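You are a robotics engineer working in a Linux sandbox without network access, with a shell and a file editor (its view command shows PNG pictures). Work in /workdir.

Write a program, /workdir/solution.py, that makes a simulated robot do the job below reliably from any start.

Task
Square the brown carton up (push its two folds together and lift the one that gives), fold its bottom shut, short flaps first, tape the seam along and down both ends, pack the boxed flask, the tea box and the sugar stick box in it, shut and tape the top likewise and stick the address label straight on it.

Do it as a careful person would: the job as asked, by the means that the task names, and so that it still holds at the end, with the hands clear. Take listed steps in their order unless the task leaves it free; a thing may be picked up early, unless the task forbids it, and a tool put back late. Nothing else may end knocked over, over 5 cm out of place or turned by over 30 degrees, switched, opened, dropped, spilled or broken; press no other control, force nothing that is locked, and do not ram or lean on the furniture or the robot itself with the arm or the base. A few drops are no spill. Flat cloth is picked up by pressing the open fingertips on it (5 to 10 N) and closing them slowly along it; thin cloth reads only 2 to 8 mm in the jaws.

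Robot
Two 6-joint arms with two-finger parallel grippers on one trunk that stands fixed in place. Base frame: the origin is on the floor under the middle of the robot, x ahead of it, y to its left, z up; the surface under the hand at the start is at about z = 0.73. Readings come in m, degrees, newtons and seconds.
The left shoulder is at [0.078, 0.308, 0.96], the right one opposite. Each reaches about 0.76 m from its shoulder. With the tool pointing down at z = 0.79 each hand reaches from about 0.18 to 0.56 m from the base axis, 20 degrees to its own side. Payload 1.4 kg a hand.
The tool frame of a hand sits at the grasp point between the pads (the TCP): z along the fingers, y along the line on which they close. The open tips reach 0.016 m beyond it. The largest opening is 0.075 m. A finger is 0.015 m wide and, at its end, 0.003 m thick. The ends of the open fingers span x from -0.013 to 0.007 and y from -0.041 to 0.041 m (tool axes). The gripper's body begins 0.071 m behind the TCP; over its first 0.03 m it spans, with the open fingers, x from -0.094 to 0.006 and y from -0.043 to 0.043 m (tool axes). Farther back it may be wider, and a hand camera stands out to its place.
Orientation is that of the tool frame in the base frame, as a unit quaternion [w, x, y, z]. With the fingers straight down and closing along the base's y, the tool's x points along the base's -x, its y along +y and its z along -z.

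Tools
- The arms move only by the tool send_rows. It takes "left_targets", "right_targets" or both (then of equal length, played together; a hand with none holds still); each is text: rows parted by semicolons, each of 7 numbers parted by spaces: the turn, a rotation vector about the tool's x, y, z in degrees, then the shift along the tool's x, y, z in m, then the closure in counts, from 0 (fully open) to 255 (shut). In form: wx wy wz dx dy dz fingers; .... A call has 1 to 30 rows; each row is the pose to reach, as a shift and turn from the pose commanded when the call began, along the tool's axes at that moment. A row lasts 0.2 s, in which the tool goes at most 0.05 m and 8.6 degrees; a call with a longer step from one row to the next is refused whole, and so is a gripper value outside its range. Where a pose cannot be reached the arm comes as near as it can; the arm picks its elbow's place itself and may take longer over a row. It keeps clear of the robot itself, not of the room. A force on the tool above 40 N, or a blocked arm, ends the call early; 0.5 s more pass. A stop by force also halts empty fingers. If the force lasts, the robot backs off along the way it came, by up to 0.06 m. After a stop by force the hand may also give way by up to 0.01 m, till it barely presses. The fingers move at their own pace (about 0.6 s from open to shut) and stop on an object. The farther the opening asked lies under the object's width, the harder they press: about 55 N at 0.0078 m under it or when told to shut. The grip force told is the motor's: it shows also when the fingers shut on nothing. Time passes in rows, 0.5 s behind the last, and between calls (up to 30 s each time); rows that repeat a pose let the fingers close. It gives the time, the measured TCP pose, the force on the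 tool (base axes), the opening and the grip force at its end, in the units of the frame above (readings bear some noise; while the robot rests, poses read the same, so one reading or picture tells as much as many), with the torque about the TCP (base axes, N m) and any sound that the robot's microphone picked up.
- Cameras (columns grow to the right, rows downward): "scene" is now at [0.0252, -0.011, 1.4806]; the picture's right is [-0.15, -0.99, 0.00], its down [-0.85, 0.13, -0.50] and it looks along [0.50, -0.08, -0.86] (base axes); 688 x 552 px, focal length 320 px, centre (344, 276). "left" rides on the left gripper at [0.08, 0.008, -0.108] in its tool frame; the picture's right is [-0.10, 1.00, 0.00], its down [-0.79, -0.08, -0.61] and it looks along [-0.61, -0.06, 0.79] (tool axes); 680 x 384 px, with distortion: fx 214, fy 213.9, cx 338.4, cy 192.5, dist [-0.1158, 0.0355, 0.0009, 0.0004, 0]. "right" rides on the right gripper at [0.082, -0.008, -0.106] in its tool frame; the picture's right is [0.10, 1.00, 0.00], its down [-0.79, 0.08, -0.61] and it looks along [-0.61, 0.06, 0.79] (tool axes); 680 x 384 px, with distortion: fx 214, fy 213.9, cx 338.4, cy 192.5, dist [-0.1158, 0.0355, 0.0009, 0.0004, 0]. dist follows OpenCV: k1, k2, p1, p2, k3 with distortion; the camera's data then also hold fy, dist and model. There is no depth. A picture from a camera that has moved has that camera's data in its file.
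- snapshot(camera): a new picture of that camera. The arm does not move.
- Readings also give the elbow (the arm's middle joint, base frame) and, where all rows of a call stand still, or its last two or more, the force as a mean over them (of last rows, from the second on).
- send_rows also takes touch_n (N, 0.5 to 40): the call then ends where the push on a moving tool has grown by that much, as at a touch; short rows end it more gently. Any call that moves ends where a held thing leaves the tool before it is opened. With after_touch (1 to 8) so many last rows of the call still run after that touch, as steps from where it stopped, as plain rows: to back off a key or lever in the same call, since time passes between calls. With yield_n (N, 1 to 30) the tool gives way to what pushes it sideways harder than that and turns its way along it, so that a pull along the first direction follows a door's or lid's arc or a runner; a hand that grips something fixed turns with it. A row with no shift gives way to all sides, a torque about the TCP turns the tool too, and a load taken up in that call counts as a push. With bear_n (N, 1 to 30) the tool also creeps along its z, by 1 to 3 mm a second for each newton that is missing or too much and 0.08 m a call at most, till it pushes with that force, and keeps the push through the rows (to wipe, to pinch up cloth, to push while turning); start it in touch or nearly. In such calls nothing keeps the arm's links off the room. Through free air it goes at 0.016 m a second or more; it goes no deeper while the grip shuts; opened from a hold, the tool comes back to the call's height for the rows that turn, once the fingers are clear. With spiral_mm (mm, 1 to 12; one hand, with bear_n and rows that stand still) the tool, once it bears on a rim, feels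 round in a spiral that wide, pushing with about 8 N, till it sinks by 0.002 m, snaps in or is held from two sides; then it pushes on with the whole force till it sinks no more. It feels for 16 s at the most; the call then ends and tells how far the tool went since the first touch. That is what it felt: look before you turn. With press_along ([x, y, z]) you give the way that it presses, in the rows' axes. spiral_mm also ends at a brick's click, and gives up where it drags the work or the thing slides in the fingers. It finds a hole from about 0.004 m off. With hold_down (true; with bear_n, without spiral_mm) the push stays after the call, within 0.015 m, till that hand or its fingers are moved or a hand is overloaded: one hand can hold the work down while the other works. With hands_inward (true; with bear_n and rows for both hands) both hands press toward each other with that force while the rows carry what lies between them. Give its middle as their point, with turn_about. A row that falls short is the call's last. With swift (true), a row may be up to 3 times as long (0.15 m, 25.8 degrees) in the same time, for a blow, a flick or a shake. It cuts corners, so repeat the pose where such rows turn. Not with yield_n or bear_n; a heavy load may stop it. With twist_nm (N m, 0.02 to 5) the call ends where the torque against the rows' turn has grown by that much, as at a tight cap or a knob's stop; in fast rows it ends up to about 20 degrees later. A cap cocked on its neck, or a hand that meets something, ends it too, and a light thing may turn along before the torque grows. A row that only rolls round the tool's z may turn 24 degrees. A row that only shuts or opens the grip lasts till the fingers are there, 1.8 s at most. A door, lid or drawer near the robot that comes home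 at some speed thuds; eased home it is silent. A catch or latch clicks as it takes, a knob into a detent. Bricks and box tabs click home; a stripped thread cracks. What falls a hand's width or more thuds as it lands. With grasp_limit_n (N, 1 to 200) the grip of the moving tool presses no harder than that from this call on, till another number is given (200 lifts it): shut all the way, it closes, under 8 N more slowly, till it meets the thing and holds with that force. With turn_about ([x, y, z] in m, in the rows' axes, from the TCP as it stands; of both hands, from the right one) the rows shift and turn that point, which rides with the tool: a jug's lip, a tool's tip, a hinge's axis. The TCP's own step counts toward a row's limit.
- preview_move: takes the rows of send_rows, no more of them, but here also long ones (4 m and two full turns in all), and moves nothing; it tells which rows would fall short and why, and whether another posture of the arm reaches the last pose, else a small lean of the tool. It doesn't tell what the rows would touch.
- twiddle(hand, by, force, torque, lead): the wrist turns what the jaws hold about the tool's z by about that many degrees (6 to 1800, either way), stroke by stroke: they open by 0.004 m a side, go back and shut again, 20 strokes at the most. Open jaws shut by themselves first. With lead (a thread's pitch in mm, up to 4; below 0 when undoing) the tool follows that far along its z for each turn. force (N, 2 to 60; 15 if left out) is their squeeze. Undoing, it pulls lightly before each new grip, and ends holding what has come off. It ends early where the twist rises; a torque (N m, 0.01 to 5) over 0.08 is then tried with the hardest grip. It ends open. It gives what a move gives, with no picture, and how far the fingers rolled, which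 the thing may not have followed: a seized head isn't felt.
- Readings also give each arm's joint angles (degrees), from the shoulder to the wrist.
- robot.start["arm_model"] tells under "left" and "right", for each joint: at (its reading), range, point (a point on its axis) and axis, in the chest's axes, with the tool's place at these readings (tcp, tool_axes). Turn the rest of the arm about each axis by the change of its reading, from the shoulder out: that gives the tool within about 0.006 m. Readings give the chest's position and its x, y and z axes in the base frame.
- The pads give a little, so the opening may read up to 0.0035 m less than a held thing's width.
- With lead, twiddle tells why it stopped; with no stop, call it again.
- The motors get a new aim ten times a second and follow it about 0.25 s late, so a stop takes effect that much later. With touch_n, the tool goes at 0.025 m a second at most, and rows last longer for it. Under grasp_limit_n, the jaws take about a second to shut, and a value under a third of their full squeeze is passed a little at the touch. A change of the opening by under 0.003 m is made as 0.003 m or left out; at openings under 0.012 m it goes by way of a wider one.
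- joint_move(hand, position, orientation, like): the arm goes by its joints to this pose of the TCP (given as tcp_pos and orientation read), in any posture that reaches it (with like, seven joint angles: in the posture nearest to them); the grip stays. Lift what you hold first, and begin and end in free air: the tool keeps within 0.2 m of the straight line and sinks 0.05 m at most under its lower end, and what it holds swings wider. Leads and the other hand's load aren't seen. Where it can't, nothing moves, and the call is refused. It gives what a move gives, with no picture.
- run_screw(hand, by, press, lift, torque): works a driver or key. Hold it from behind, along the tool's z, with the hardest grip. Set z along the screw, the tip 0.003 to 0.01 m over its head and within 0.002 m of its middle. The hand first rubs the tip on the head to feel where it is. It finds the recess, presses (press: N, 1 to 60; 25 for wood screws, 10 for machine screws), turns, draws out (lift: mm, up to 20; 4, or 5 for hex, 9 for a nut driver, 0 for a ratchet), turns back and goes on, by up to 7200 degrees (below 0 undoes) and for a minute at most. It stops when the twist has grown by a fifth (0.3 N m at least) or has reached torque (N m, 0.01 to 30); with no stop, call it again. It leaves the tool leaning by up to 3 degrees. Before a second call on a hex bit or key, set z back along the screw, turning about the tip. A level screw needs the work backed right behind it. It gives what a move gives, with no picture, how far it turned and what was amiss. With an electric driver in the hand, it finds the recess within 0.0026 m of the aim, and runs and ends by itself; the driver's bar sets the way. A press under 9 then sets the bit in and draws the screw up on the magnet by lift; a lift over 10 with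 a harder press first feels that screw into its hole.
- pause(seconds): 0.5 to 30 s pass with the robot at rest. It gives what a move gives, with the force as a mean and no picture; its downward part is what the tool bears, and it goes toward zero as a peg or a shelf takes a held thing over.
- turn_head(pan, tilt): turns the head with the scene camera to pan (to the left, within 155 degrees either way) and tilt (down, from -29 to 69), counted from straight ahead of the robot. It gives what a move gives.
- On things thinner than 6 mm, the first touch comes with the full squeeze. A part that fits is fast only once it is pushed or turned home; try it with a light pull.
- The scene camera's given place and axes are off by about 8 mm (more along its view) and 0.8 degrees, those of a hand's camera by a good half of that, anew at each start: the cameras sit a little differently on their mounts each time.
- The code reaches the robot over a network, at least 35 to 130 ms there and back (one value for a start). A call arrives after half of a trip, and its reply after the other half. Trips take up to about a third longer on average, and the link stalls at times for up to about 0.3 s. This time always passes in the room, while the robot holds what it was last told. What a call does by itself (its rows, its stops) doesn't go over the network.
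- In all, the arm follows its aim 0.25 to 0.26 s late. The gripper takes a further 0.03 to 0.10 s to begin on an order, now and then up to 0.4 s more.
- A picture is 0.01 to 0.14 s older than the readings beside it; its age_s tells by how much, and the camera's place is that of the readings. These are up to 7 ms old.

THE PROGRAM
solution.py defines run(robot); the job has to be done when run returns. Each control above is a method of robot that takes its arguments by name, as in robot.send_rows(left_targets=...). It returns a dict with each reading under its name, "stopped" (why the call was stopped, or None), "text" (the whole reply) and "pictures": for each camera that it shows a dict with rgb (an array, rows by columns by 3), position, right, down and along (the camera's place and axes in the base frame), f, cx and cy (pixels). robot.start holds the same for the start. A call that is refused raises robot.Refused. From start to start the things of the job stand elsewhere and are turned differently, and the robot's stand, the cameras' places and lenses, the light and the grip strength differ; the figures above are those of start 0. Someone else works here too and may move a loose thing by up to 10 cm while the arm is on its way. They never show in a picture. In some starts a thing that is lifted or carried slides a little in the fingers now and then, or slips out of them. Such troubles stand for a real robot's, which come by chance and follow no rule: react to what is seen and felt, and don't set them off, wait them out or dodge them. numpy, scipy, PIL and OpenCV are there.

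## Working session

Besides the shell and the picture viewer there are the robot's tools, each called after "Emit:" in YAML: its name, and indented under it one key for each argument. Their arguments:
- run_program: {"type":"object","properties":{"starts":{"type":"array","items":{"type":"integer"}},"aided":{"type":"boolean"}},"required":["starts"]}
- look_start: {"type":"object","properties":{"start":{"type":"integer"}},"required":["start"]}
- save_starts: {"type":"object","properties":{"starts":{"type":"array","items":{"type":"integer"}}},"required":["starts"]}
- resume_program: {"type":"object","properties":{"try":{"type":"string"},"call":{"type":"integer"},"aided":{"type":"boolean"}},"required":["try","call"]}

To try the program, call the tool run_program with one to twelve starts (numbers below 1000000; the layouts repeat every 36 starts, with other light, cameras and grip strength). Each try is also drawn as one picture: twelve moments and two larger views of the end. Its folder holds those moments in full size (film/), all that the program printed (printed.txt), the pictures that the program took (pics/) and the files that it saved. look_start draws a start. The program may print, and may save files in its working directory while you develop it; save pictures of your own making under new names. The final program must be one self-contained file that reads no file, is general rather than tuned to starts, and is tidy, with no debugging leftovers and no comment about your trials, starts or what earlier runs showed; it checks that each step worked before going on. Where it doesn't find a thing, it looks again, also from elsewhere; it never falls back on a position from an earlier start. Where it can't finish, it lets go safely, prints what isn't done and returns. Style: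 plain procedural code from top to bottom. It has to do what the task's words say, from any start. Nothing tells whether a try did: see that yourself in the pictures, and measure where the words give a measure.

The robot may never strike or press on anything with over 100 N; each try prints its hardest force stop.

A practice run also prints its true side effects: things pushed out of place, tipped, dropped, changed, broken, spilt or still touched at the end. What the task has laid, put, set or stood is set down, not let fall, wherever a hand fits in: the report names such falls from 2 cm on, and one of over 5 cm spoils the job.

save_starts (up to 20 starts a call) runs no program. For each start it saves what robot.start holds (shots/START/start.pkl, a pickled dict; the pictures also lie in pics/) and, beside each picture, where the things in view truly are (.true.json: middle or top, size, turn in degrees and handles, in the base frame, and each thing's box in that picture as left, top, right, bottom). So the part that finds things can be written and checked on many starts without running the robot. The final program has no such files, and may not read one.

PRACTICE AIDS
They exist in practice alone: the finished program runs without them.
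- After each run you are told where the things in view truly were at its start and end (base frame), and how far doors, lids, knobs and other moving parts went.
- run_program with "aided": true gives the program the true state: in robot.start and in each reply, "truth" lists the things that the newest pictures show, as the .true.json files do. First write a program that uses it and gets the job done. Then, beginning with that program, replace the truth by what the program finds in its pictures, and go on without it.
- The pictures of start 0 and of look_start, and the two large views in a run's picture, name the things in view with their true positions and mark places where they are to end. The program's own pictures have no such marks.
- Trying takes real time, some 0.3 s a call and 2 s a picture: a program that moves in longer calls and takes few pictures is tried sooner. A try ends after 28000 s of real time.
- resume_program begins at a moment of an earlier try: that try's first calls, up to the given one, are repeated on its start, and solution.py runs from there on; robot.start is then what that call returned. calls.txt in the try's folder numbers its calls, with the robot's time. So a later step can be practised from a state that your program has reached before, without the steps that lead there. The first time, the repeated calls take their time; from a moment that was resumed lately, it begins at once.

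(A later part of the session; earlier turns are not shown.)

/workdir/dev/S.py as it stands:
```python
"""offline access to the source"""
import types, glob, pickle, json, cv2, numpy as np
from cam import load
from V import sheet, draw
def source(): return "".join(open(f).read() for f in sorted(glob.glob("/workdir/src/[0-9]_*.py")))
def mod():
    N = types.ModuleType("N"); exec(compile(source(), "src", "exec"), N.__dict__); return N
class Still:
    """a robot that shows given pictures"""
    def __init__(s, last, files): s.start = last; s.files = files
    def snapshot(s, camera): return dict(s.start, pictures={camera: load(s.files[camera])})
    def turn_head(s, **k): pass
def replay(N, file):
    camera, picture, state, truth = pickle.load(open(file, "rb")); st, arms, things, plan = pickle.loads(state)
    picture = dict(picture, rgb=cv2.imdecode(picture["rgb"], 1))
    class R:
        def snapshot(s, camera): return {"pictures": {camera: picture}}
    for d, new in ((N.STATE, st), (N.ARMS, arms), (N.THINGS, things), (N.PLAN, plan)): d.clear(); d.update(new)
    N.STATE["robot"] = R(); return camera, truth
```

```bash
cd /workdir && cat src/5_close.py src/6_pack.py
```

```text
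# ---------------------------------------------------------------- folding the flaps

# A `box` is the middle of the standing carton's rim and its yaw. Places on it are counted along the seam toward the hand's
# own end, across it toward the far wall, and up from the rim.
LAST = 72


def at_box(hand, box, place, toe, lean, spin=0, width=0.0, spot=(0.003, 0, 0.016), push=(0, 0, 0), twist=0.0):
    """The hand's `spot` at a place on the box; the tool points down, toed toward the middle and leant toward the far wall."""
    centre, yaw = box
    axes = np.column_stack([SIDE[hand] * heading(yaw + 90), heading(yaw), Z])
    R = turn(Z, yaw) @ turn(Y, -lean) @ turn(X, -SIDE[hand] * toe) @ tool(spin, 90)
    point = centre + axes @ place
    return way(point - R @ spot, R, width, axes @ push, point, -twist * heading(yaw + 90))


def on_short_flap(hand, box, up, width, pull=0.0):
    return at_box(hand, box, (0.1218, -0.01, up), 0, 35, 0, width, push=(pull, 0, 0))


def behind_short_flap(hand, box, angle, radius, push=0.0, off=0.004):
    """The inner finger on the outside of a short flap that is folded by `angle`."""
    place = (0.1218 + off * cos(angle) - radius * sin(angle), -0.01, radius * cos(angle) + off * sin(angle) - 0.0045)
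    return at_box(hand, box, place, 0, 35, 0, WIDE, (0.003, -SIDE[hand] * 0.0395, 0.016), (-push * cos(angle), 0, -push * sin(angle)))


def on_long_flap(box, side, angle, width=0.0, down=4.0, twist=0.45, out=0.0, rise=0.0):
    """The left hand pinching the end of the far (1) or near (-1) long flap, which is folded by `angle`."""
    place = (0.09 + out, side * (0.085 - 0.062 * sin(angle) + 0.002 * cos(angle)), 0.062 * cos(angle) + 0.002 * sin(angle) + rise)
    return at_box("left", box, place, 68 if side > 0 else 62, side * angle, -90, width, push=(0, 0, -down), twist=side * twist)


def edge_on(box, place, toe, lean, down=0.0, back=0.0):
    """The right hand with the long edge of its shut fingers underneath, along the seam."""
    return at_box("right", box, place, toe, lean, -90, spot=(-0.013, 0, 0.016), push=(0, -back, -down))


def on_far_flap(box, up, down=0.0):
    return edge_on(box, (0.01, 0.022, up), 32, np.interp(up, (0.02, 0.1), (0, 12)), down, 0.2 * down)


def across(box, up, down=0.0, along=-0.02):
    """The right hand's long edge across the seam."""
    R, seam = tool(box[1], 46), box[0] + (0.004 + up) * Z + along * heading(box[1] + 90)
    return way(seam + 0.035 * heading(box[1]) - R @ [-0.013, 0, 0.016], R, 0.0, -down * Z, seam)


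def astride(box, up, down=0.0, out=0.0, brace=0.0):
    """The left hand with a fingertip on each long flap."""
    return at_box("left", box, (0.095 + out, 0, up), 45, 0, -90, 0.044, (0.007, 0, 0.016), (-brace, 0, -down))


def pinching_ease(box, things):
    return min(ease(hand, [on_short_flap(hand, box, 0.125, 0.06), on_short_flap(hand, box, 0.055, 0, 3)], things) for hand in HANDS)


def folding_ease(box, things):
    short = [[on_short_flap(hand, box, 0.125, 0.06), behind_short_flap(hand, box, 0, 0.11, 0, 0.02), behind_short_flap(hand, box, 115, 0.054, 7)] for hand in HANDS]
    left = [on_long_flap(box, 1, 0, 0.06, 0, 0, 0.06, 0.03), on_long_flap(box, 1, LAST), on_long_flap(box, -1, LAST)]
    right = [edge_on(box, (-0.058, -0.02, 0.12), 38, 15), edge_on(box, (-0.058, -0.036, -0.016), 38, 3, 5), on_far_flap(box, 0.006, 8)]
    return min(ease("left", short[0] + left, things), ease("right", short[1] + right, things))


def fold_short_flaps():
    """Squares the carton between both hands, sets it in place and over-folds the short flaps, so that they stay mostly down."""
    prepare()
    form, box = STATE["form"], find_carton()
    goal = on_rim(form, PLAN["shut " + form])

    def pinch(box, *stage):
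        return lambda hand: on_short_flap(hand, box, *stage)

    def fold(*stage):
        return lambda hand: behind_short_flap(hand, goal, *stage)

    for hand in HANDS:
        travel(hand, pinch(box, 0.125, 0.06)(hand))
    both(pinch(box, 0.11, 0.06), pinch(box, 0.055, 0.06), speed=0.08)
    both(pinch(box, 0.055, 0), grasp_limit_n=15)
    check(all(opening(hand) > 0.0015 for hand in HANDS), "a short flap isn't in the jaws")
    both(*[pinch(blend(box, goal, part), 0.057, 0, 3) for part in (0.25, 0.5, 0.75, 1)], speed=0.07, spin=25)
    note_carton(form, goal)
    both(pinch(goal, 0.057, 0), pinch(goal, 0.057, 0.04), pinch(goal, 0.057, 0.04), pinch(goal, 0.105, 0.04), speed=0.08)
    both(fold(0, 0.115, 0, 0.02), fold(0, 0.072, 0, 0.02), speed=0.1)
    both(*[fold(angle, 0.068, 3) for angle in (0, 15, 30)], fold(45, 0.068, 3.5), fold(60, 0.063, 4), fold(75, 0.056, 5), fold(90, 0.052, 5), speed=0.06)
    both(fold(125 if form == "bottom up" else 115, 0.054, 7), speed=0.05)
    check(all(lag(hand)[2] < 0.02 for hand in HANDS), "a short flap doesn't go down")
    both(fold(90, 0.052, 2), fold(60, 0.06), fold(18, 0.13), speed=0.08)
    note_carton(form, goal, (62, 0, 62, 0))


def fold_long_flaps():
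    """Rolls the far flap over the short ones while the right hand holds these down, then the near one. The left hand keeps hold of that."""
    form, box = STATE["form"], find_carton()
    travel("left", on_long_flap(box, 1, 0, 0.06, 0, 0, 0.06, 0.03))
    travel("right", edge_on(box, (-0.058, -0.02, 0.12), 38, 15))
    move("right", edge_on(box, (-0.05, -0.03, 0.08), 42, 6), edge_on(box, (-0.05, -0.036, 0.06), 46, 3), speed=0.08, grasp_limit_n=200)
    trim("right")
    move("right", edge_on(box, (-0.066, -0.036, 0.045), 48, 3), edge_on(box, (-0.066, -0.036, 0.01), 40, 3, 3),
         edge_on(box, (-0.058, -0.036, -0.016), 38, 3, 5), speed=0.05)
    check(lag("right")[2] < 0.015, "the short flaps don't go down")
    move("left", on_long_flap(box, 1, 0, 0.06, 0, 0, 0.05, 0.01), on_long_flap(box, 1, 0, 0.06, 0, 0), speed=0.06)
    move("left", on_long_flap(box, 1, 0, 0, 0, 0), grasp_limit_n=50)
    check(opening("left") > 0.0012, "the far flap isn't in the jaws")
    move("left", *[on_long_flap(box, 1, angle) for angle in (15, 30, 42, 52)], speed=0.05, spin=20)
    untrim("right")
    move("right", edge_on(box, (-0.04, -0.036, 0.06), 38, 6), edge_on(box, (0.01, -0.02, 0.11), 34, 12), speed=0.08)
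    move("left", *[on_long_flap(box, 1, angle) for angle in (55, 64, LAST)], speed=0.05, spin=20)
    check(skew("left") < 15, "the far flap doesn't go down")
    move("right", on_far_flap(box, 0.1), on_far_flap(box, 0.04), speed=0.1)
    follow({"right": [on_far_flap(box, 0.022), on_far_flap(box, 0.016, 7)],
            "left": [on_long_flap(box, 1, LAST), on_long_flap(box, 1, LAST, 0, 1, 0.1)]}, speed=0.05)
    move("left", *[on_long_flap(box, 1, LAST, 0.014, 0, 0, out) for out in (0, 0, 0.06)], speed=0.08)
    move("right", on_far_flap(box, 0.006, 8), speed=0.05)
    box = find_carton((90, 0, 90, 86))
    move("left", on_long_flap(box, 1, 0, 0.06, 0, 0, 0.06, 0.02), on_long_flap(box, -1, 0, 0.06, 0, 0, 0.06, 0.01),
         on_long_flap(box, -1, 0, 0.06, 0, 0, -0.005), speed=0.1)
    move("left", on_long_flap(box, -1, 0, 0, 0, 0, -0.005), grasp_limit_n=50)
    check(opening("left") > 0.0012, "the near flap isn't in the jaws")
    move("left", *[on_long_flap(box, -1, angle, 0, 2 if angle < 50 else 4, out=-0.005) for angle in (15, 30, 45, 55, 64, LAST)], speed=0.05, spin=20)
    check(skew("left") < 15, "the near flap doesn't go down")
    move("right", on_far_flap(box, 0.03, 2), edge_on(box, (0.1, 0, 0.13), 20, 25), speed=0.08)
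    note_carton(form, box, (90, LAST, 90, 84))
    return box


def hold_shut(box):
    """Turns the carton by its near flap to where it is taped, and changes the left hand's hold to one on top of both flaps."""
    form = STATE["form"]
    goal = on_rim(form, PLAN["tape " + form])
    move("left", *[on_long_flap(blend(box, goal, part), -1, LAST + 5, 0, 2) for part in np.linspace(0.1, 1, 10)], speed=0.06, spin=20)
    note_carton(form, goal, (90, LAST, 90, 84))
    held = goal
    box = find_carton()
    travel("right", across(box, 0.09))
    move("right", across(box, 0.03), speed=0.08, grasp_limit_n=200)
    trim("right")
    follow({"right": [across(box, 0.02), across(box, 0.016, 8)],
            "left": [on_long_flap(held, -1, LAST), on_long_flap(held, -1, LAST, 0, 1, 0.1)]}, speed=0.06)
    move("left", *[on_long_flap(held, -1, LAST, 0.014, 0, 0, 0, 0.005)] * 2, on_long_flap(held, -1, LAST, 0.014, 0, 0, 0.065, 0.025), speed=0.08)
    move("right", across(box, 0, 13), speed=0.06)
    box = find_carton((90, 75, 90, 90))
    move("left", astride(box, 0.05, 0, 0.06), astride(box, 0.04), astride(box, 0.012), speed=0.1)
    follow({"left": [astride(box, 0.004), astride(box, 0.004, 15)], "right": [across(box, 0, 13), across(box, 0)]}, speed=0.05)
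    untrim("right")
    move("right", across(box, 0.06), speed=0.1)
    rest("right")
    check(lag("left")[2] < 0.01, "the long flaps don't lie flat")
    return find_carton(SHUT)


# ---------------------------------------------------------------- taping

ROLLER = np.array([0.1415, -0.0505, 0.029])
WALL = 0.1355


def rolling(box, along, up, tilt, ahead=0.0, down=0.0, aside=0.0):
    """The gun upright with its roller over the seam, nose down but for `tilt`, pushing ahead along the seam and down."""
    centre, yaw = box
    forward_way = heading(yaw + 90)
    nose = -cos(tilt) * Z - sin(tilt) * forward_way
    axes = np.column_stack([nose, np.cross(-heading(yaw), nose), -heading(yaw)])
    roller = centre + along * forward_way + aside * heading(yaw) + (0.004 + up) * Z
    return holding(FOR_TAPING, roller - axes @ ROLLER, axes, push=ahead * forward_way - down * Z, at=ROLLER)


def roller_on(box):
    """Where the roller is along the seam, beside it and over the shut flaps."""
    _, spot, grip = FOR_TAPING
    across, along, up = (point_of("right", (ROLLER - spot) @ grip) - box[0]) @ turn(Z, box[1])
    return along, across, up - 0.004


def steadying(box, up, down=0.0):
    """The left hand on the taped far flap, clear of the gun."""
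    R, tip = tool(box[1] - 125, 55), box[0] + turn(Z, box[1]) @ [0.03, -0.015, 0.004 + up]
    return way(tip - R @ [-0.013, 0, 0.016], R, 0.0, -down * Z, tip)


def beside(box):
    return at_box("left", box, (0.1, 0.15, 0.06), 45, 0, -90)


def taping_ease(box, things):
    gun = [rolling(box, *stage) for stage in ((-0.17, -0.04, 0), (-WALL, -0.06, 0, 6), (0.02, 0.012, 20, 1, 6), (WALL, -0.06, 45, -6),
                                              (WALL, -0.06, 25, -6), (0.17, -0.03, 40), (0.17, 0.04, 40))]
    left = [on_long_flap(box, -1, LAST + 5), astride(box, 0.05, 0, 0.06), astride(box, 0.004, 16), beside(box), steadying(box, 0.05), steadying(box, 0, 15)]
    return min(ease("right", gun, things, cover(FOR_TAPING)), ease("right", [across(box, 0.09), across(box, 0, 13)], things), ease("left", left, things))


def take_gun(box):
    """Brings the gun before the carton's first wall, while the left hand keeps the flaps shut."""
    for attempt in range(4):
        try:
            pick_up("right", FOR_TAPING, THINGS["gun"][1])
            travel("right", rolling(box, -0.17, -0.04, 0))
            return
        except Trouble as trouble:
            print("taking the gun:", trouble)
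            move("left", astride(box, 0.004, 15))
            let_go("right")
            rest("right")
            ready_gun()
    raise Trouble("the gun can't be taken")


def run_tape(box):
    """Rolls one strip up the first end wall, along the seam and down the other end wall, and cuts it."""
    aside = 0.0

    def roll(*stages, speed=0.05):
        nonlocal aside
        move("right", *[rolling(box, *stage, aside=aside) for stage in stages], speed=speed)
        aside = np.clip(aside - 0.6 * roller_on(box)[1], -0.015, 0.015)
        return "rip" in STATE["last"]["text"]

    move("right", rolling(box, -0.155, -0.06, 0), speed=0.06)
    trim("right")
    move("left", astride(box, 0.004, 16, 0, 2))
    roll((-WALL, -0.06, 0), (-WALL, -0.06, 0, 6), speed=0.04)
    wall, up = roller_on(box)[0], -0.005
    roll((wall, up, 3, 5, -1.5), speed=0.04)
    while up < 0.04 and roller_on(box)[0] < wall + 0.014:
        up += 0.005
        roll((wall, up, 6, 4, -1.5))
    along, _, up = roller_on(box)
    roll((along + 0.004, up, 8, 3), (along + 0.006, up, 8, 2, 7), speed=0.06)
    for stage in ((-0.07, 0.012, 8, 1.5, 7), (-0.108, 0.012, 8, 0, 6), (-0.06, 0.012, 8, 1, 6), (-0.02, 0.012, 10, 1, 7)):
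        roll(stage)
    move("left", astride(box, 0.004), astride(box, 0.04, 0, 0.02), beside(box), speed=0.1)
    for along, tilt in ((0.02, 20), (0.06, 32), (0.1, 42)):
        roll((along, 0.012, tilt, 1, 6), speed=0.06)
    move("left", steadying(box, 0.05), steadying(box, 0.01), speed=0.1)
    move("left", steadying(box, 0, 15), speed=0.08)
    while along < 0.17 and roller_on(box)[2] > -0.005:
        along += 0.01
        roll((along, 0.01, 45, 1, 5))
    roll((0.138, -0.025, 45), (WALL, -0.025, 45, -6))
    roll((WALL, -0.008, 45, -6), speed=0.04)
    roll((WALL, -0.06, 45, -6, 1), speed=0.04)
    roll((WALL, -0.06, 25, -6), speed=0.04)
    roll((0.14, -0.055, 30), (0.17, -0.03, 40), (0.17, 0.04, 40), speed=0.06)
    untrim("right")
    move("left", steadying(box, 0), steadying(box, 0.04), beside(box), speed=0.1)


def ready_gun():
    """Lays the gun so that it can be taken with the hand's camera toward its nose."""
    survey("gun")
    if grasp_ease("right", FOR_TAPING, THINGS["gun"], obstacles("gun")) < 0.5 or apart(THINGS["gun"], PLAN["gun"]) > 0.08:
        shift_gun(PLAN["gun"])
        rest("right")
        survey("gun")


def shut_and_tape():
    box = hold_shut(fold_long_flaps())
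    take_gun(box)
    run_tape(box)
    STATE["taped"].add("top" if STATE["form"] == "upright" else "bottom")
    put_down("right", PLAN["gun"])
    rest(*HANDS)
    find_carton(SHUT)


def return_gun():
    survey("gun")
    shift_gun(STATE["gun place"])
    rest("right")
    survey("gun")
    check(apart(THINGS["gun"], STATE["gun place"]) < 0.03, "the gun isn't back in its place")


# ---------------------------------------------------------------- packing

# The boxes lie side by side along the seam. For each: where it is grasped, its middle along the carton, where it comes
# down and where it ends across the carton, and the tilt that keeps the hand off the wall.
LANES = {"flask": (0.015, 0.02, 0.035, 0.054, 22), "tea": (0.035, 0.003, -0.015, 0.005, 14), "sugar": (0.01, 0.05, -0.05, -0.054, -20)}


def packing_grasp(name):
    return box_grasp(name, 55, LANES[name][0])


def packing_yaw(name, things):
    """How well the left hand can take a box for packing, and the box's yaw counted from the end that suits."""
    centre, yaw, _ = things[name]
    others = [thing for other, thing in things.items() if other != name]
    return max((grasp_ease("left", packing_grasp(name), (centre, turned), others), turned) for turned in (wrap(yaw), wrap(yaw + 180)))


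def in_carton(grasp, size, place, along, across, rise, tilt, width=0.0, borne=1.0):
    """A box whose middle is over this place in the carton, and its lowest edge `rise` over the floor."""
    axes = turn(Z, place[1] - 90) @ turn(X, tilt)
    low = size[1] / 2 * sin(abs(tilt)) + size[2] / 2 * cos(tilt)
    middle = on_table(*place[0][:2]) + turn(Z, place[1]) @ [across, -along, 0.0075 + low + rise]
    return holding(grasp, middle - axes[:, 2] * size[2] / 2, axes, width, borne)


def packing_ease(place, things):
    ways = []
    for name, (ahead, along, _, across, tilt) in LANES.items():
        size = BOXES[name][0]
        grasp = (name, np.array([ahead, 0, size[2]]), tool(0, 55))
        ways += [in_carton(grasp, size, place, along, 0, 0.21, 0), in_carton(grasp, size, place, along, across, 0, tilt)]
    return ease("left", ways, things)


def pack(name):
    prepare(name)
    place, grasp, size = find_carton(), packing_grasp(name), THINGS[name][2]
    _, along, first, last, tilt = LANES[name]
    pick_up("left", grasp, packing_yaw(name, THINGS)[1])
    place = find_carton()

    def at(*stage):
        return in_carton(grasp, size, place, along, *stage)

    travel("left", at(0, 0.225, 0))
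    move("left", at(0, 0.2, 0), speed=0.06)
    trim("left")
    move("left", at(0, 0.13, 0), at(first / 2, 0.09, tilt / 2), at(first, 0.06, tilt), speed=0.08)
    move("left", at(first, 0.008, tilt), at(last, 0.005, tilt), speed=0.05)
    last -= 0.003 * np.sign(tilt)
    move("left", at(last, -0.004, tilt, 0, 0), speed=0.04)
    check(lag("left")[2] < 0.032, "the %s doesn't get down into the carton" % name)
    width = opening("left") + 0.007
    ARMS["left"]["held"] = []
    STATE["packed"].add(name)
    move("left", *[at(last, 0, tilt, width, 0)] * 3, at(last - 0.04 * sin(tilt), 0.04, tilt, width, 0), speed=0.05)
    move("left", at(0, 0.1, 0, 0.04, 0), at(0, 0.22, 0, 0.04, 0), speed=0.12)
    rest("left")
```

```bash
cd /workdir && cat src/7_label.py src/8_plan.py src/9_run.py
```

```text
# ---------------------------------------------------------------- the label

def pinching(tip, yaw, pitch, width=0.0):
    R = tool(yaw, pitch, 90)
    return way(tip - R @ [-0.003, 0, 0.016], R, width)


def at_feeder(label, inward, up=0.0, width=0.0):
    """The left hand's fingertips this far in from the label's free end."""
    centre, yaw = label[:2]
    return pinching(centre + (inward - 0.083) * heading(yaw) + (0.075 + up) * Z, yaw, 23, width)


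def on_lid(box, along, up):
    """A point over the middle line of the far long flap."""
    return box[0] + turn(Z, box[1]) @ [0.043, along, 0.004 + up]


def laying(box, along, up, pitch, width=0.0):
    return pinching(on_lid(box, along, up), box[1] - 90, pitch, width)


def dabbing(box, along, up, down=0.0, width=0.0):
    R = tool(box[1], 58)
    return way(on_lid(box, along, up) - R @ [-0.013, 0, 0.016], R, width, -down * Z, on_lid(box, along, up))


def labelling_ease(place, things):
    box, feeder = on_rim("upright", place), THINGS["feeder"]
    pulls = [at_feeder(feeder, 0.015, 0, 0.04), at_feeder(feeder, -0.04, 0, 0.04), at_feeder(feeder, -0.095, 0.08)]
    return min(ease("left", pulls, [carton_at("upright", place, SHUT)]), ease("left", [laying(box, 0.03, 0.065, 12), laying(box, 0.041, 0.006, 26)], things),
               ease("right", [dabbing(box, -0.13, 0.06), dabbing(box, 0.05, 0, 6), dragging(place, 0.109, 0.05)], things))


def find_label(view, guess, z):
    """The middle and the yaw of a label that lies at the height z, and how well it is seen."""
    paper = np.where(distance(view, NEUTRAL) < 0.12, np.clip(4 * view["colour"][..., 2], -1, 1), -1)
    evidence = without_print(np.where(view["hidden"], np.nan, paper), 15)
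    x, match = locate(view, lambda x: posed([block((0, 0, z), (0.114, 0.076, 0))], *x), evidence, [(*guess[0][:2], guess[1])], (0.015, 0.015, 10))
    STATE.setdefault("match", {})["label"] = match
    return (on_table(*x[:2]), x[2]), match


def take_label():
    centre, yaw, _ = THINGS["feeder"]
    (centre, yaw), match = find_label(look(), (centre - 0.026 * heading(yaw), yaw), 0.075)
    check(match > 0.5, "the label isn't seen on the feeder")
    feeder = (centre + 0.026 * heading(yaw), yaw)
    travel("left", at_feeder(feeder, -0.04, 0, 0.04))
    move("left", at_feeder(feeder, -0.02, 0, 0.04), speed=0.08)
    trim("left")
    move("left", at_feeder(feeder, 0.015, 0, 0.04), speed=0.05)
    move("left", at_feeder(feeder, 0.015), grasp_limit_n=20)
    move("left", *[at_feeder(feeder, *stage) for stage in ((-0.005, 0.005), (-0.035, 0.015), (-0.065, 0.04), (-0.095, 0.08))], speed=0.05)
    ARMS["left"]["held"] = [np.array([[0, 0.015, 0.05, 0.04], [0, 0.03, 0.1, 0.04]])]


def stick_label():
    prepare("feeder")
    box = find_carton(SHUT)
    if apart(box, PLAN["label"]) > 0.025:
        drag(box, PLAN["label"], 0.109, 8)
        note_carton("upright", PLAN["label"], SHUT)
        rest("right")
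        box = find_carton(SHUT)
    take_label()
    travel("left", laying(box, 0.03, 0.1, 12))
    travel("right", dabbing(box, -0.13, 0.06))
    move("left", laying(box, 0.03, 0.065, 12), speed=0.06)
    trim("left")
    move("left", *[laying(box, *stage) for stage in ((0.03, 0.047, 12), (0.036, 0.03, 14), (0.04, 0.015, 20), (0.041, 0.006, 26))], speed=0.04)
    move("right", dabbing(box, -0.03, 0.04), dabbing(box, -0.03, 0.01), speed=0.1)
    move("right", dabbing(box, -0.03, 0, 6), speed=0.05)
    ARMS["left"]["held"] = []
    move("left", *[laying(box, 0.041, 0.012, 28, 0.014)] * 2, laying(box, 0.08, 0.014, 28, 0.014), speed=0.04)
    move("left", laying(box, 0.16, 0.06, 28, 0.014), speed=0.1)
    move("right", dabbing(box, -0.03, 0.015), speed=0.06)
    for along in (0, 0.03, -0.025):
        move("right", *[dabbing(box, along, up, down, 0.05) for up, down in ((0.015, 0), (0, 0), (0, 7), (0, 0), (0.015, 0))], speed=0.06)
    move("right", dabbing(box, -0.025, 0.07, 0, 0.05), speed=0.1)
    rest(*HANDS)
    box = find_carton(SHUT)
    label, match = find_label(look(), (on_lid(box, 0, 0), box[1] - 90), 0.109)
    check(match > 0.5 and abs(wrap(label[1] - box[1] - 90, 180)) < 10, "the label isn't seen straight on the carton")


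# ---------------------------------------------------------------- where the work is done

PLAN = {}  # for each stage of the job, the place on the table at which the arms can do it


def clear(thing, things, overhang):
    """How well a footprint keeps off the things and on the table, on the scale of `ease`."""
    corners = posed([block(0, thing[2])], *thing[0][:2], thing[1])[0]
    near, left = STATE["edges"]
    return min(corners[:, 0].min() - near + overhang, left - corners[:, 1].max() + overhang, *[gap(thing, other) for other in things]) / 0.02


def choose(stage, x, y, yaw, turns, *ratings, span=0.12):
    """Plans a stage at the place near a nominal one whose worst rating is best. A place chosen before is preferred."""
    steps = np.arange(-span, span + 0.001, 0.02)
    options = [(np.hypot(dx, dy) / 0.4 + abs(more) / 100, (on_table(x + dx, y + dy), yaw + more)) for dx in steps for dy in steps for more in turns]
    if stage in PLAN:
        options.append((np.hypot(*(PLAN[stage][0][:2] - (x, y))) / 0.4 - 0.3, PLAN[stage]))
    score = -np.inf
    for cost, place in sorted(options, key=lambda option: option[0]):
        value = 0.8
        for rating in ratings:
            if value - cost > score:
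                value = min(value, rating(place))
        if value - cost > score:
            PLAN[stage], score = place, value - cost
            STATE.setdefault("scores", {})[stage] = value
    return PLAN[stage]


def squaring_zone(flat):
    return flat[0] + 0.055 * heading(flat[1] + 90), flat[1], (0.273, SPAN + 0.11, 0.18)


def make_plan():
    """Chooses the places, given the things that stay where they are. Returns the footprints that the boxes have to keep off."""
    fixed, zones = obstacles(*BOXES, "flat", "carton", "gun"), []
    choose("gun", 0.42, -0.5, 65, (0, -10, 10, -20), lambda place: clear((*place, (0.2, 0.1, 0.06)), fixed, 0.015),
           lambda place: grasp_ease("right", FOR_TAPING, place, fixed), lambda place: gun_grasp(STATE["gun place"], place, fixed)[0])
    near = fixed + [(*PLAN["gun"], (0.307, 0.125, 0.058))]

    def stands(place, overhang=0.07):
        return clear(carton_at("upright", place), fixed, overhang)

    for form in ("upright",) if "bottom" in STATE["taped"] else ("upright", "bottom up"):
        shut = choose("shut " + form, 0.455, -0.15, 5, (0, -7, 7), stands, lambda place: folding_ease(on_rim(form, place), near))
        tape = choose("tape " + form, 0.45, -0.13, 55, (0, -6, 6, 12, 20), stands, lambda place: stands(blend(shut, place, 0.5)),
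                      lambda place: taping_ease(on_rim(form, place), fixed),
                      lambda place: 1 if form == "upright" else tumbling_ease(place, (place[0], 0), near, 2))
        if form == "bottom up":
            zones += [carton_at(form, blend(shut, tape, part)) for part in (0, 0.5, 1)]
    pack = choose("pack", 0.44, -0.08, 50, (0, -15, 15), lambda place: stands(place, 0.09), lambda place: packing_ease(place, fixed),
                  lambda place: pinching_ease(on_rim("upright", place), near),
                  lambda place: standing_ease("on end", place, (place[0], place[1] - 90), near, 3)[0])
    zones.append(carton_at("upright", THINGS["carton"] if STATE["form"] == "upright" else pack))
    if STATE["form"] not in ("on end", "upright"):
        start = THINGS["carton"] if "bottom" in STATE["taped"] else PLAN["tape bottom up"]
        zones.append(carton_at("on end", choose("on end", 0.43, -0.11, 0, (0, -10, -20), lambda place: clear(carton_at("on end", place), fixed, 0.07),
                                                lambda place: tumbling_ease(start, place, near),
                                                lambda place: standing_ease("on end", place, (pack[0], pack[1] - 90), near)[0])))
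    if "flat" in THINGS:
        flat, around = THINGS["flat"], obstacles(*BOXES, "flat")
        centre, yaw = choose("square", *flat[0][:2], flat[1], [0] + [yaw - flat[1] for yaw in (-15, -5, 5, 15, 25)],
                             lambda place: clear(squaring_zone(place), around, 0.08), lambda place: squaring_ease(place, around),
                             lambda place: standing_ease("lying", tube_of(place), PLAN["shut bottom up"], around)[0], span=0.16)
        zones += [flat, squaring_zone((centre, yaw)), (centre + (SPAN / 2 + 0.07) * heading(yaw + 90), yaw, (0.2, 0.14, 0.1))]
    if "top" in STATE["taped"]:
        centre, yaw, _ = THINGS["carton"]
        choose("label", *centre[:2], yaw, (0,), stands, lambda place: labelling_ease(place, fixed), span=0.16)
    return zones


def parked(name, things, zones):
    """How well a box keeps out of the way and lies ready for packing."""
    others = [thing for other, thing in things.items() if other not in (name, "flat", "carton")]
    room_left = min(clear(things[name], zones + others, 0.025), 1)
    return room_left if room_left < 0 else min(room_left, packing_yaw(name, {**dict(enumerate(others)), name: things[name], "carton": zones_carton(zones)})[0])


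def zones_carton(zones):
    return carton_at("upright", THINGS["carton"] if STATE["form"] == "upright" else PLAN["pack"])


def shifting_grasp(name, goal, things):
    """The best hand, grasp and pair of yaws to take a box from where it lies to a goal."""
    others = [thing for other, thing in things.items() if other != name]
    options = []
    for hand in HANDS:
        for pitch, ahead in ((70, 0), (85, 0), (55, 0), (45, -0.03)):
            grasp = box_grasp(name, pitch, ahead)
            ends = [max((grasp_ease(hand, grasp, (place[0], yaw), others), yaw) for yaw in (wrap(place[1]), wrap(place[1] + 180)))
                    for place in (things[name], goal)]
            options.append((min(ends[0][0], ends[1][0]), hand, grasp, ends[0][1], ends[1][1]))
            if options[-1][0] > 0.6:
                return options[-1]
    return max(options, key=lambda option: option[0])


def parking_moves(zones):
    """A few moves after which all boxes that lie on the table are well parked."""
    names = [name for name in BOXES if name in THINGS]
    near, left = STATE["edges"]
    chance, best, score = np.random.default_rng(0), [], min([parked(name, THINGS, zones) for name in names] + [1])
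    for _ in range(60):
        if score > 0.25 - 0.15 * len(best):
            break
        things, moves, worst = dict(THINGS), [], 1
        for name in chance.permutation(names):
            if parked(name, things, zones) < 0.3 or chance.random() < 0.2:
                spots = [(on_table(*chance.uniform((near + 0.04, 0.05), (0.6, min(left - 0.03, 0.42)))), chance.uniform(-100, 20), things[name][2]) for _ in range(80)]
                goal = max(spots, key=lambda spot: parked(name, {**things, name: spot}, zones) - apart(spot, things[name]))
                rating, *shift = shifting_grasp(name, goal, things)
                things[name], worst = goal, min(worst, rating + 0.3)
                moves.append((goal, *shift))
        value = min(worst, *[parked(name, things, zones) for name in names]) - 0.15 * len(moves)
        if value > score:
            best, score = moves, value
    STATE.setdefault("scores", {})["park"] = score
    return best


def prepare(*needed):
    """Looks at the table, plans the places and moves boxes that are in the way."""
    survey(*needed, *[name for name in BOXES if name not in STATE["packed"]])
    if "carton" in THINGS:
        find_carton()
    moves = parking_moves(make_plan())
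    for goal, hand, grasp, yaw, goal_yaw in moves:
        rest(*[other for other in HANDS if other != hand])
        pick_up(hand, grasp, yaw)
        put_down(hand, (goal[0], goal_yaw))
    if moves:
        rest(*HANDS)
        survey(*needed)


# ---------------------------------------------------------------- the job

def begin(robot):
    STATE.update({"robot": robot, "last": robot.start, "table colour": {}, "mount": {camera: np.zeros(6) for camera in ("scene", *HANDS)},
                  "form": "flat", "taped": set(), "packed": set()})
    THINGS.clear()
    THINGS.update(unseen=(on_table(0.6, -0.2), 0, (0.8, 1.4, 0.08)), leaflet=(on_table(0.7, -0.2), 0, (0.2, 0.8, 0.27)))
    for hand in HANDS:
        ARMS[hand] = {"offset": np.zeros(6), "shift": np.zeros(3), "trim": np.zeros(6), "held": [], "aim": read_pose(hand)}
        ARMS[hand].update(way=way(*read_pose(hand), WIDE), home=joints(hand))


def let_go(hand):
    """Sets down what a hand holds, or opens it, and draws it back."""
    untrim(hand)
    p, R = pose(hand)
    if ARMS[hand]["held"] and opening(hand) > 0.015:
        put_down(hand, ARMS[hand]["source"])
        return
    ARMS[hand]["held"] = []
    width = min(opening(hand) + 0.015, WIDE)
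    move(hand, *[way(p, R, width)] * 3, way(p - 0.06 * R[:, 2] + 0.02 * Z, R), speed=0.08)


STEPS = [("finding the things", get_bearings),
         ("squaring the carton", square_carton),
         ("standing the carton bottom up", stand_bottom_up),
         ("laying the gun ready", ready_gun),
         ("folding the bottom's short flaps", fold_short_flaps),
         ("shutting and taping the bottom", shut_and_tape),
         ("laying the carton on its end", lay_on_end),
         ("standing the carton upright", stand_upright),
         ("packing the flask", lambda: pack("flask")),
         ("packing the tea", lambda: pack("tea")),
         ("packing the sugar", lambda: pack("sugar")),
         ("folding the top's short flaps", fold_short_flaps),
         ("shutting and taping the top", shut_and_tape),
         ("putting the gun back", return_gun),
         ("sticking the label on", stick_label)]
ATTEMPTS = 4


def run(robot):
    begin(robot)
    for number, (name, step) in enumerate(STEPS):
        for attempt in range(ATTEMPTS):
            try:
                step()
                break
            except (Trouble, robot.Refused) as trouble:
                print("%s: %s" % (name, trouble))
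                for hand in HANDS:
                    let_go(hand)
                rest(*HANDS)
        else:
            print("Not done:", ", ".join(name for name, _ in STEPS[number:]))
            return
    print("The carton is packed, taped and labelled.")
```

```bash
cd /workdir && cat dev/overlay.py dev/mk.py dev/lg.py dev/mont.py dev/dry.py
```

```text
# ================================================================ debug overlay
import sys, os, pickle, time, traceback, base64, zlib
DBG = {"calls": 0, "truth": {}, "told": {}, "ang": "", "n": 0}
LOGF = open("log.txt", "w")
os.makedirs("dbg", exist_ok=True)
NAMES = {"boxed flask": "flask", "tea box": "tea", "sugar stick box": "sugar", "red tape gun": "gun", "label feeder": "feeder", "address label": "label",
         "brown carton": "C", "brown carton inside": "in"}


def log(*words):
    LOGF.write(("%d %.0fs " % (DBG["calls"], STATE["last"]["time_s"] if "last" in STATE else 0)) + " ".join(str(w) for w in words).replace(", ", ",") + "\n")
    LOGF.flush()


def mm(v):
    return (np.asarray(v) * 1000).round().astype(int).tolist()


class Spy:
    def __init__(s, robot):
        s.robot, s.start, s.Refused = robot, robot.start, robot.Refused
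        s.note(robot.start)

    def note(s, r):
        for t in r.get("truth", []) or []:
            DBG["truth"][NAMES.get(t["name"], t["name"].replace("brown carton ", ""))] = dict(t, call=DBG["calls"])

    def __getattr__(s, name):
        def call(**k):
            DBG["calls"] += 1
            r = getattr(s.robot, name)(**k)
            s.note(r)
            if r.get("heard"):
                DBG["heard"] = DBG.get("heard", "") + " " + str(r["heard"])
            if name == "snapshot":
                DBG["pic"] = r["pictures"][k["camera"]]
                if KEEP:
                    cv2.imwrite("dbg/%03d_%s_%s.jpg" % (DBG["calls"], k["camera"], DBG.get("tag") or where().split(":")[0]), np.asarray(DBG["pic"]["rgb"])[:, :, ::-1], [1, 92])
            return r
        return call


def where():
    f = sys._getframe(1)
    while f.f_code.co_name in ("move", "both", "travel", "rest", "roll", "follow", "call", "look", "logged", "snap", "survey", "find_carton", "find", "check") and f.f_back:
        f = f.f_back
    return "%s:%d" % (f.f_code.co_name, f.f_lineno)


def changes():
    s, T = "", DBG["truth"]
    for n, t in T.items():
        if "now" in t or t["call"] != DBG["calls"] or (n == "C" and "in" in T and T["in"]["call"] == DBG["calls"] and STATE["form"] in RIM):
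            continue
        v = np.r_[np.array(t.get("centre", t.get("top"))) * 1000, t.get("yaw", 0), t.get("tilt", 0)]
        if n == "in" and STATE["form"] not in RIM:
            continue
        if n in DBG["told"] and np.abs(v - DBG["told"][n]).max() > 3.5:
            s += " %s=%s" % (n, v.round().astype(int).tolist())
        if n not in DBG["told"] or np.abs(v - DBG["told"][n]).max() > 3.5:
            DBG["told"][n] = v
    for n, t in sorted(T.items()):
        if "now" in t and n not in ("back wall", "right wall") and t["call"] == DBG["calls"]:
            k = ("k" if "back" in n else n[0]) + n.split()[1][0]
            if abs(t["now"] - DBG["told"].get(k, 0)) > 2.5:
                DBG["told"][k] = t["now"]
                s += " %s=%d" % (k, t["now"])
    return s


def snap(camera="scene", tag=None):
    DBG["tag"] = tag
    STATE["robot"].snapshot(camera=camera)
    DBG["tag"] = None


_follow = follow


def follow(paths, **k):
    at, trouble = where(), None
    if sys._getframe(2).f_code.co_name == "travel":
        at += "T"
    try:
        _follow(paths, **k)
    except Trouble as e:
        trouble = e
    s = at
    for h in HANDS:
        if h in paths or ARMS[h]["way"][3].any():
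            s += " |%s%s e%s r%.0f F%s o%.1f" % (h[0].upper(), mm(pose(h)[0]) if h in paths else "", mm(lag(h)), skew(h), np.round(STATE["last"][h + "_wrist_force"]).astype(int).tolist(), 1000 * opening(h))
    log(s, "|" + changes(), DBG.pop("heard", ""), "STOP %s" % trouble if trouble else "")
    if trouble or at.split(":")[0] in SNAP:
        snap("scene", at.replace(":", "_"))
    if trouble:
        raise trouble


_look = look


def look(camera="scene"):
    state = pickle.dumps(({k: dict(v, pictures=None) if k == "last" else v for k, v in STATE.items() if k != "robot"}, ARMS, THINGS, PLAN))
    view = _look(camera)
    picture = dict(DBG["pic"], rgb=cv2.imencode(".png", np.asarray(DBG["pic"]["rgb"]))[1])
    pickle.dump((camera, picture, state, {n: t for n, t in DBG["truth"].items() if t["call"] == DBG["calls"]}), open("dbg/look_%03d.pkl" % DBG["calls"], "wb"))
    return view


_find = find


def find(name, view):
    seen = _find(name, view)
    t, s = DBG["truth"].get(name), ""
    if seen:
        s = "%s %.0f" % (mm(THINGS[name][0][:2]), THINGS[name][1])
    if seen and t and t["call"] == DBG["calls"]:
        s += " err %s %.0f" % (mm(THINGS[name][0][:2] - t["centre"][:2]), wrap(THINGS[name][1] - t["yaw"] - 90 * (name in ("feeder", "leaflet")), 180))
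    old = DBG.get("f" + name)
    DBG["f" + name] = THINGS.get(name) if seen else None
    if not seen or old is None or apart(old, THINGS[name]) > 0.008 or sys._getframe(1).f_code.co_name == "pick_up":
        DBG["finds"] = DBG.get("finds", "") + " [%s %.2f %s]" % (name, STATE["match"][name], s)
    if sys._getframe(1).f_code.co_name not in ("survey", "<listcomp>"):
        log("  find", DBG.pop("finds", ""))
    return seen


_survey = survey


def survey(*needed):
    try:
        return _survey(*needed)
    finally:
        log("  survey", DBG.pop("finds", ""), changes())


_find_carton = find_carton


def find_carton(*a, **k):
    try:
        return _find_carton(*a, **k)
    finally:
        c, t, s = THINGS["carton"], DBG["truth"].get("in"), ""
        if t and t["call"] == DBG["calls"]:
            top = np.array(t["top"][:2])
            s = "err %s %.0f" % (mm(c[0][:2] - top), wrap(c[1] - t["yaw"] - 90, 180)) if STATE["form"] in RIM else "in %s %.0f" % (mm(t["top"]), t["yaw"])
        log("  carton", where(), STATE["form"], "%.2f" % STATE["match"].get("carton", 0), mm(c[0][:2]), "%.0f" % c[1], "shear %.0f" % STATE.get("shear", 0), STATE["folds"].round().astype(int).tolist(), s, changes())


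_make_plan = make_plan


def make_plan(*a):
    STATE["scores"], t = {}, time.time()
    zones = _make_plan(*a)
    log("  plan", *["%s=%s%d(%.1f)" % (n, mm(p[0][:2]), p[1], STATE["scores"][n]) for n, p in PLAN.items() if n in STATE["scores"] and DBG.get("p" + n) is not p and not DBG.update({"p" + n: p})], "%.1fs" % (time.time() - t))
    return zones


_calibrate_arm = calibrate_arm


def calibrate_arm(hand, *a):
    try:
        _calibrate_arm(hand, *a)
    finally:
        log("  calib", hand, STATE["match"].get(hand), ARMS[hand]["offset"].round(1).tolist(), mm(ARMS[hand]["shift"]), mm(STATE["mount"][hand]))


_check = check


def check(worked, complaint):
    if not worked:
        log("TROUBLE", where(), complaint)
        snap("scene", "trouble")
    _check(worked, complaint)


class Done(Exception):
    pass


def checkpoint(name, extra=None):
    state = {k: v for k, v in STATE.items() if k not in ("robot", "last")}
    pickle.dump((state, ARMS, THINGS, PLAN, extra), open("dbg/ck_%d.pkl" % DBG["calls"], "wb"))
    log("=====", name, "real %.0fs" % (time.time() - T0))


def logged(number, name, step):
    def logged():
        if number > UNTIL:
            raise Done()
        checkpoint("%d %s" % (number, name), number)
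        step()
    return logged


STEPS = [(name, logged(number, name, step)) for number, (name, step) in enumerate(STEPS)]
_run, _begin, T0 = run, begin, time.time()


def begin(robot):
    _begin(robot)
    STATE["match"] = {}
    if RESUME:
        state, arms, things, plan, number = pickle.loads(zlib.decompress(base64.b64decode(RESUME[1])))
        DBG["calls"] = RESUME[0]
        THINGS.clear()
        STATE.update(state), ARMS.update(arms), THINGS.update(things), PLAN.update(plan)
        del STEPS[:number]


def run(robot):
    try:
        if "experiment" in globals():
            robot = Spy(robot)
            begin(robot)
            experiment(robot)
        else:
            _run(Spy(robot))
    except Done:
        pass
    except Exception:
        log("Traceback", [(f.name, f.lineno) for f in traceback.extract_tb(sys.exc_info()[2])], repr(sys.exc_info()[1]))
        print(traceback.format_exc()[-100:])
    log("END real %.0fs" % (time.time() - T0))
#!/usr/bin/env python3
"""mk.py [until=N] [snap=f1,f2] [resume=RUN:CALL] [ex=file] [clean] -> solution.py"""
import sys, glob, base64, zlib, py_compile
a = dict(x.split("=", 1) if "=" in x else (x, 1) for x in sys.argv[1:])
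s = "".join(open(f).read() for f in sorted(glob.glob("/workdir/src/[0-9]_*.py")))
if "clean" not in a:
    res = None
    if "resume" in a:
        run, call = a["resume"].split(":")
        res = (int(call), base64.b64encode(zlib.compress(open(f"/workdir/runs/{run}/dbg/ck_{call}.pkl", "rb").read())).decode())
    s += "\nUNTIL, SNAP, KEEP, RESUME = %d, %r, True, %r\n" % (int(a.get("until", 99)), a.get("snap", "").split(","), res)
    s += open("/workdir/dev/overlay.py").read()
    if "ex" in a: s += open("/workdir/dev/" + a["ex"]).read()
open("/workdir/solution.py", "w").write(s); py_compile.compile("/workdir/solution.py", doraise=True)
#!/usr/bin/env python3
"""lg.py RUN [from [to]] [all] : short view of a log"""
import sys,glob,re
a=sys.argv[1:]; full="all" in a; a=[x for x in a if x!="all"]
for d in sorted(glob.glob("/workdir/runs/%s*"%a[0])):
    lo,hi=(int(a[1]) if len(a)>1 else 0),(int(a[2]) if len(a)>2 else 9999); print("##",d.split("/")[-1])
    for l in open(d+"/log.txt"):
        m=re.match(r"(\d+) \d+s (.*)",l)
        if not m: print(l.rstrip()[:200]); continue
        n,t=int(m[1]),m[2].rstrip(" |")
        if not lo<=n<=hi or t.strip()=="survey": continue
        if len(a)<2 and not re.search(r"TROUBLE|STOP|=====|END|Traceback",t): continue
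        if not full:
            if re.match(r"(take_looks|let_go|pick_up|put_down|get_bearings)",t) and "STOP" not in t and not re.search(r"\| (?!(tea|sugar|flask|gun)=\S+$)\S",t): continue
            if re.match(r"\S+T ",t) and not re.search(r"\| +\S",t): continue
            t=re.sub(r"([LR])\[[^]]*\]",r"\1",t); t=re.sub(r" F\[[^]]*\]","",t)
        print(n,re.sub(" +"," ",t)[:260])
#!/usr/bin/env python3
"""mont.py out cols scale [crop=x0,y0,x1,y1] files..."""
import sys, os
from PIL import Image, ImageDraw
out, cols, scale = sys.argv[1], int(sys.argv[2]), float(sys.argv[3])
fs = sys.argv[4:]; crop = None; ims = []
for f in fs:
    if f.startswith('crop='):
        crop = tuple(map(int, f[5:].split(','))) if f[5:] else None; continue
    im = Image.open(f).convert('RGB')
    if crop: im = im.crop(crop)
    im = im.resize((int(im.width*scale), int(im.height*scale)), Image.LANCZOS)
    ImageDraw.Draw(im).text((3, 3), os.path.basename(f), fill=(255, 0, 0)); ims.append(im)
w, h = max(i.width for i in ims), max(i.height for i in ims)
W = Image.new('RGB', (w*min(cols, len(ims)), h*((len(ims)+cols-1)//cols)))
for i, im in enumerate(ims): W.paste(im, (i % cols*w, i//cols*h))
W.save('/workdir/v/'+out+'.png'); print(W.size)
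"""dry run on layouts: python dry.py starts..."""
from S import *
import sys,time,traceback
from multiprocessing import Pool
L=pickle.load(open("layouts.pkl","rb"))
import os; VERB=os.environ.get('V')
def one(s):
    N=mod(); last=pickle.load(open(f'../shots/{s}/start.pkl','rb')); out=[]; worst={}
    class R:
        Refused=RuntimeError; start=last
        def send_rows(s,**k): return dict(last,stopped=None,text="")
        def turn_head(s,**k): pass
    N.begin(R()); N.THINGS.clear(); N.THINGS.update(L[s][1]); N.STATE["edges"]=L[s][0]; N.STATE["shear"]=0; N.STATE["gun place"]=N.THINGS["gun"]
    N.read_pose=lambda h:N.ARMS[h]["way"][:2]; N.STATE["match"]={}
    N.opening=lambda h:max(N.ARMS[h]["way"][2],.022 if N.ARMS[h]["held"] else .003)
    N.look=lambda c="scene":None; N.find=lambda n,v:True; N.survey=lambda *a:None; N.check=lambda a,b:None
    N.find_label=lambda v,g,z:(g,1)
    def fc(folds=None,loose=4):
        N.note_carton(N.STATE["form"],N.THINGS["carton"],N.STATE["folds"] if folds is None else folds); return N.on_rim(N.STATE["form"],N.THINGS["carton"])
    N.find_carton=fc; po=N.point_of
    def point_of(h,spot):
        w=N.ARMS[h]["way"][3][:3]; return po(h,spot)+(w*.003 if np.linalg.norm(w)>12 else 0)
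    N.point_of=point_of; fo=N.follow; moves=[]
    def where():
        f=sys._getframe(2)
        while f.f_code.co_name in("move","both","travel","rest","roll","set_grip"): f=f.f_back
        return "%s:%d"%(f.f_code.co_name,f.f_lineno)
    def follow(paths,**k):
        at=where()
        def note(kind,v,limit):
            if v<limit: key=(at.split(":")[0],kind); worst[key]=min(worst.get(key,(9e9,)),(round(v),at.split(":")[1]))
        for h,path in paths.items():
            for p,Rr,w,wr in path:
                q,m=N.inverse(h,p,Rr)
                if m<-5 and VERB: print(at,h,p.round(2),q.round(),round(m))
                note(h[0]+"reach",min(m,N.spare(h,q+N.wind_up(h,q,wr))),1)
                b=N.body(h,q,N.ARMS[h]["way"][2] if w is None else w,N.ARMS[h]["held"])
                note(h[0]+"trunk",1000*N.room(*b,[]),0); trunk,N.TRUNK=N.TRUNK,[]
                for n in N.THINGS:
                    if n in("carton","flat") or (at.split(":")[0] in("pick_up","put_down") and N.gap(N.THINGS[n],(p,0,(0.01,0.01)))<.03): continue
                    note(h[0]+"hits "+n,1000*N.room(*b,N.obstacles(*[o for o in N.THINGS if o!=n])[:None if n=="leaflet" else 1]),0)
                N.TRUNK=trunk
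        if at.startswith("put_down") and k.get("speed")==.05: moves.append(N.ARMS[list(paths)[0]]["grasp"][0][0]+list(paths)[0][0].upper())
        fo(paths,**k)
    N.follow=follow; t=time.time(); N.rest(*N.HANDS)
    for name,step in N.STEPS[1:]:
        N.STATE["scores"]={}
        try: step()
        except N.Trouble as e: out.append("TROUBLE %s: %s"%(name,e)); break
        if name.startswith("squar"): out.append("plan "+" ".join("%s%d"%(k[:2]+k[5:6],round(10*v)) for k,v in N.STATE["scores"].items() if v<.55)+"".join(" %s(%d %d %d)"%(k[:2],*N.PLAN[k][0][:2]*100,N.PLAN[k][1]) for k in("square","shut bottom up","tape bottom up","on end","pack")))
        if name.startswith("stick"): out.append("lab %.1f"%N.STATE["scores"]["label"])
    return "%d %ds %s "%(s,time.time()-t,"".join(moves))+"; ".join(out)+" "+"; ".join("%s:%s %s %d"%(k[0],v[1],k[1],v[0]) for k,v in worst.items())
if __name__=="__main__":
    for r in Pool(2).imap(one,map(int,sys.argv[1:])): print(r,flush=True)
```

```bash
cd /workdir && python3 dev/mk.py
```

```text
(no output)
```

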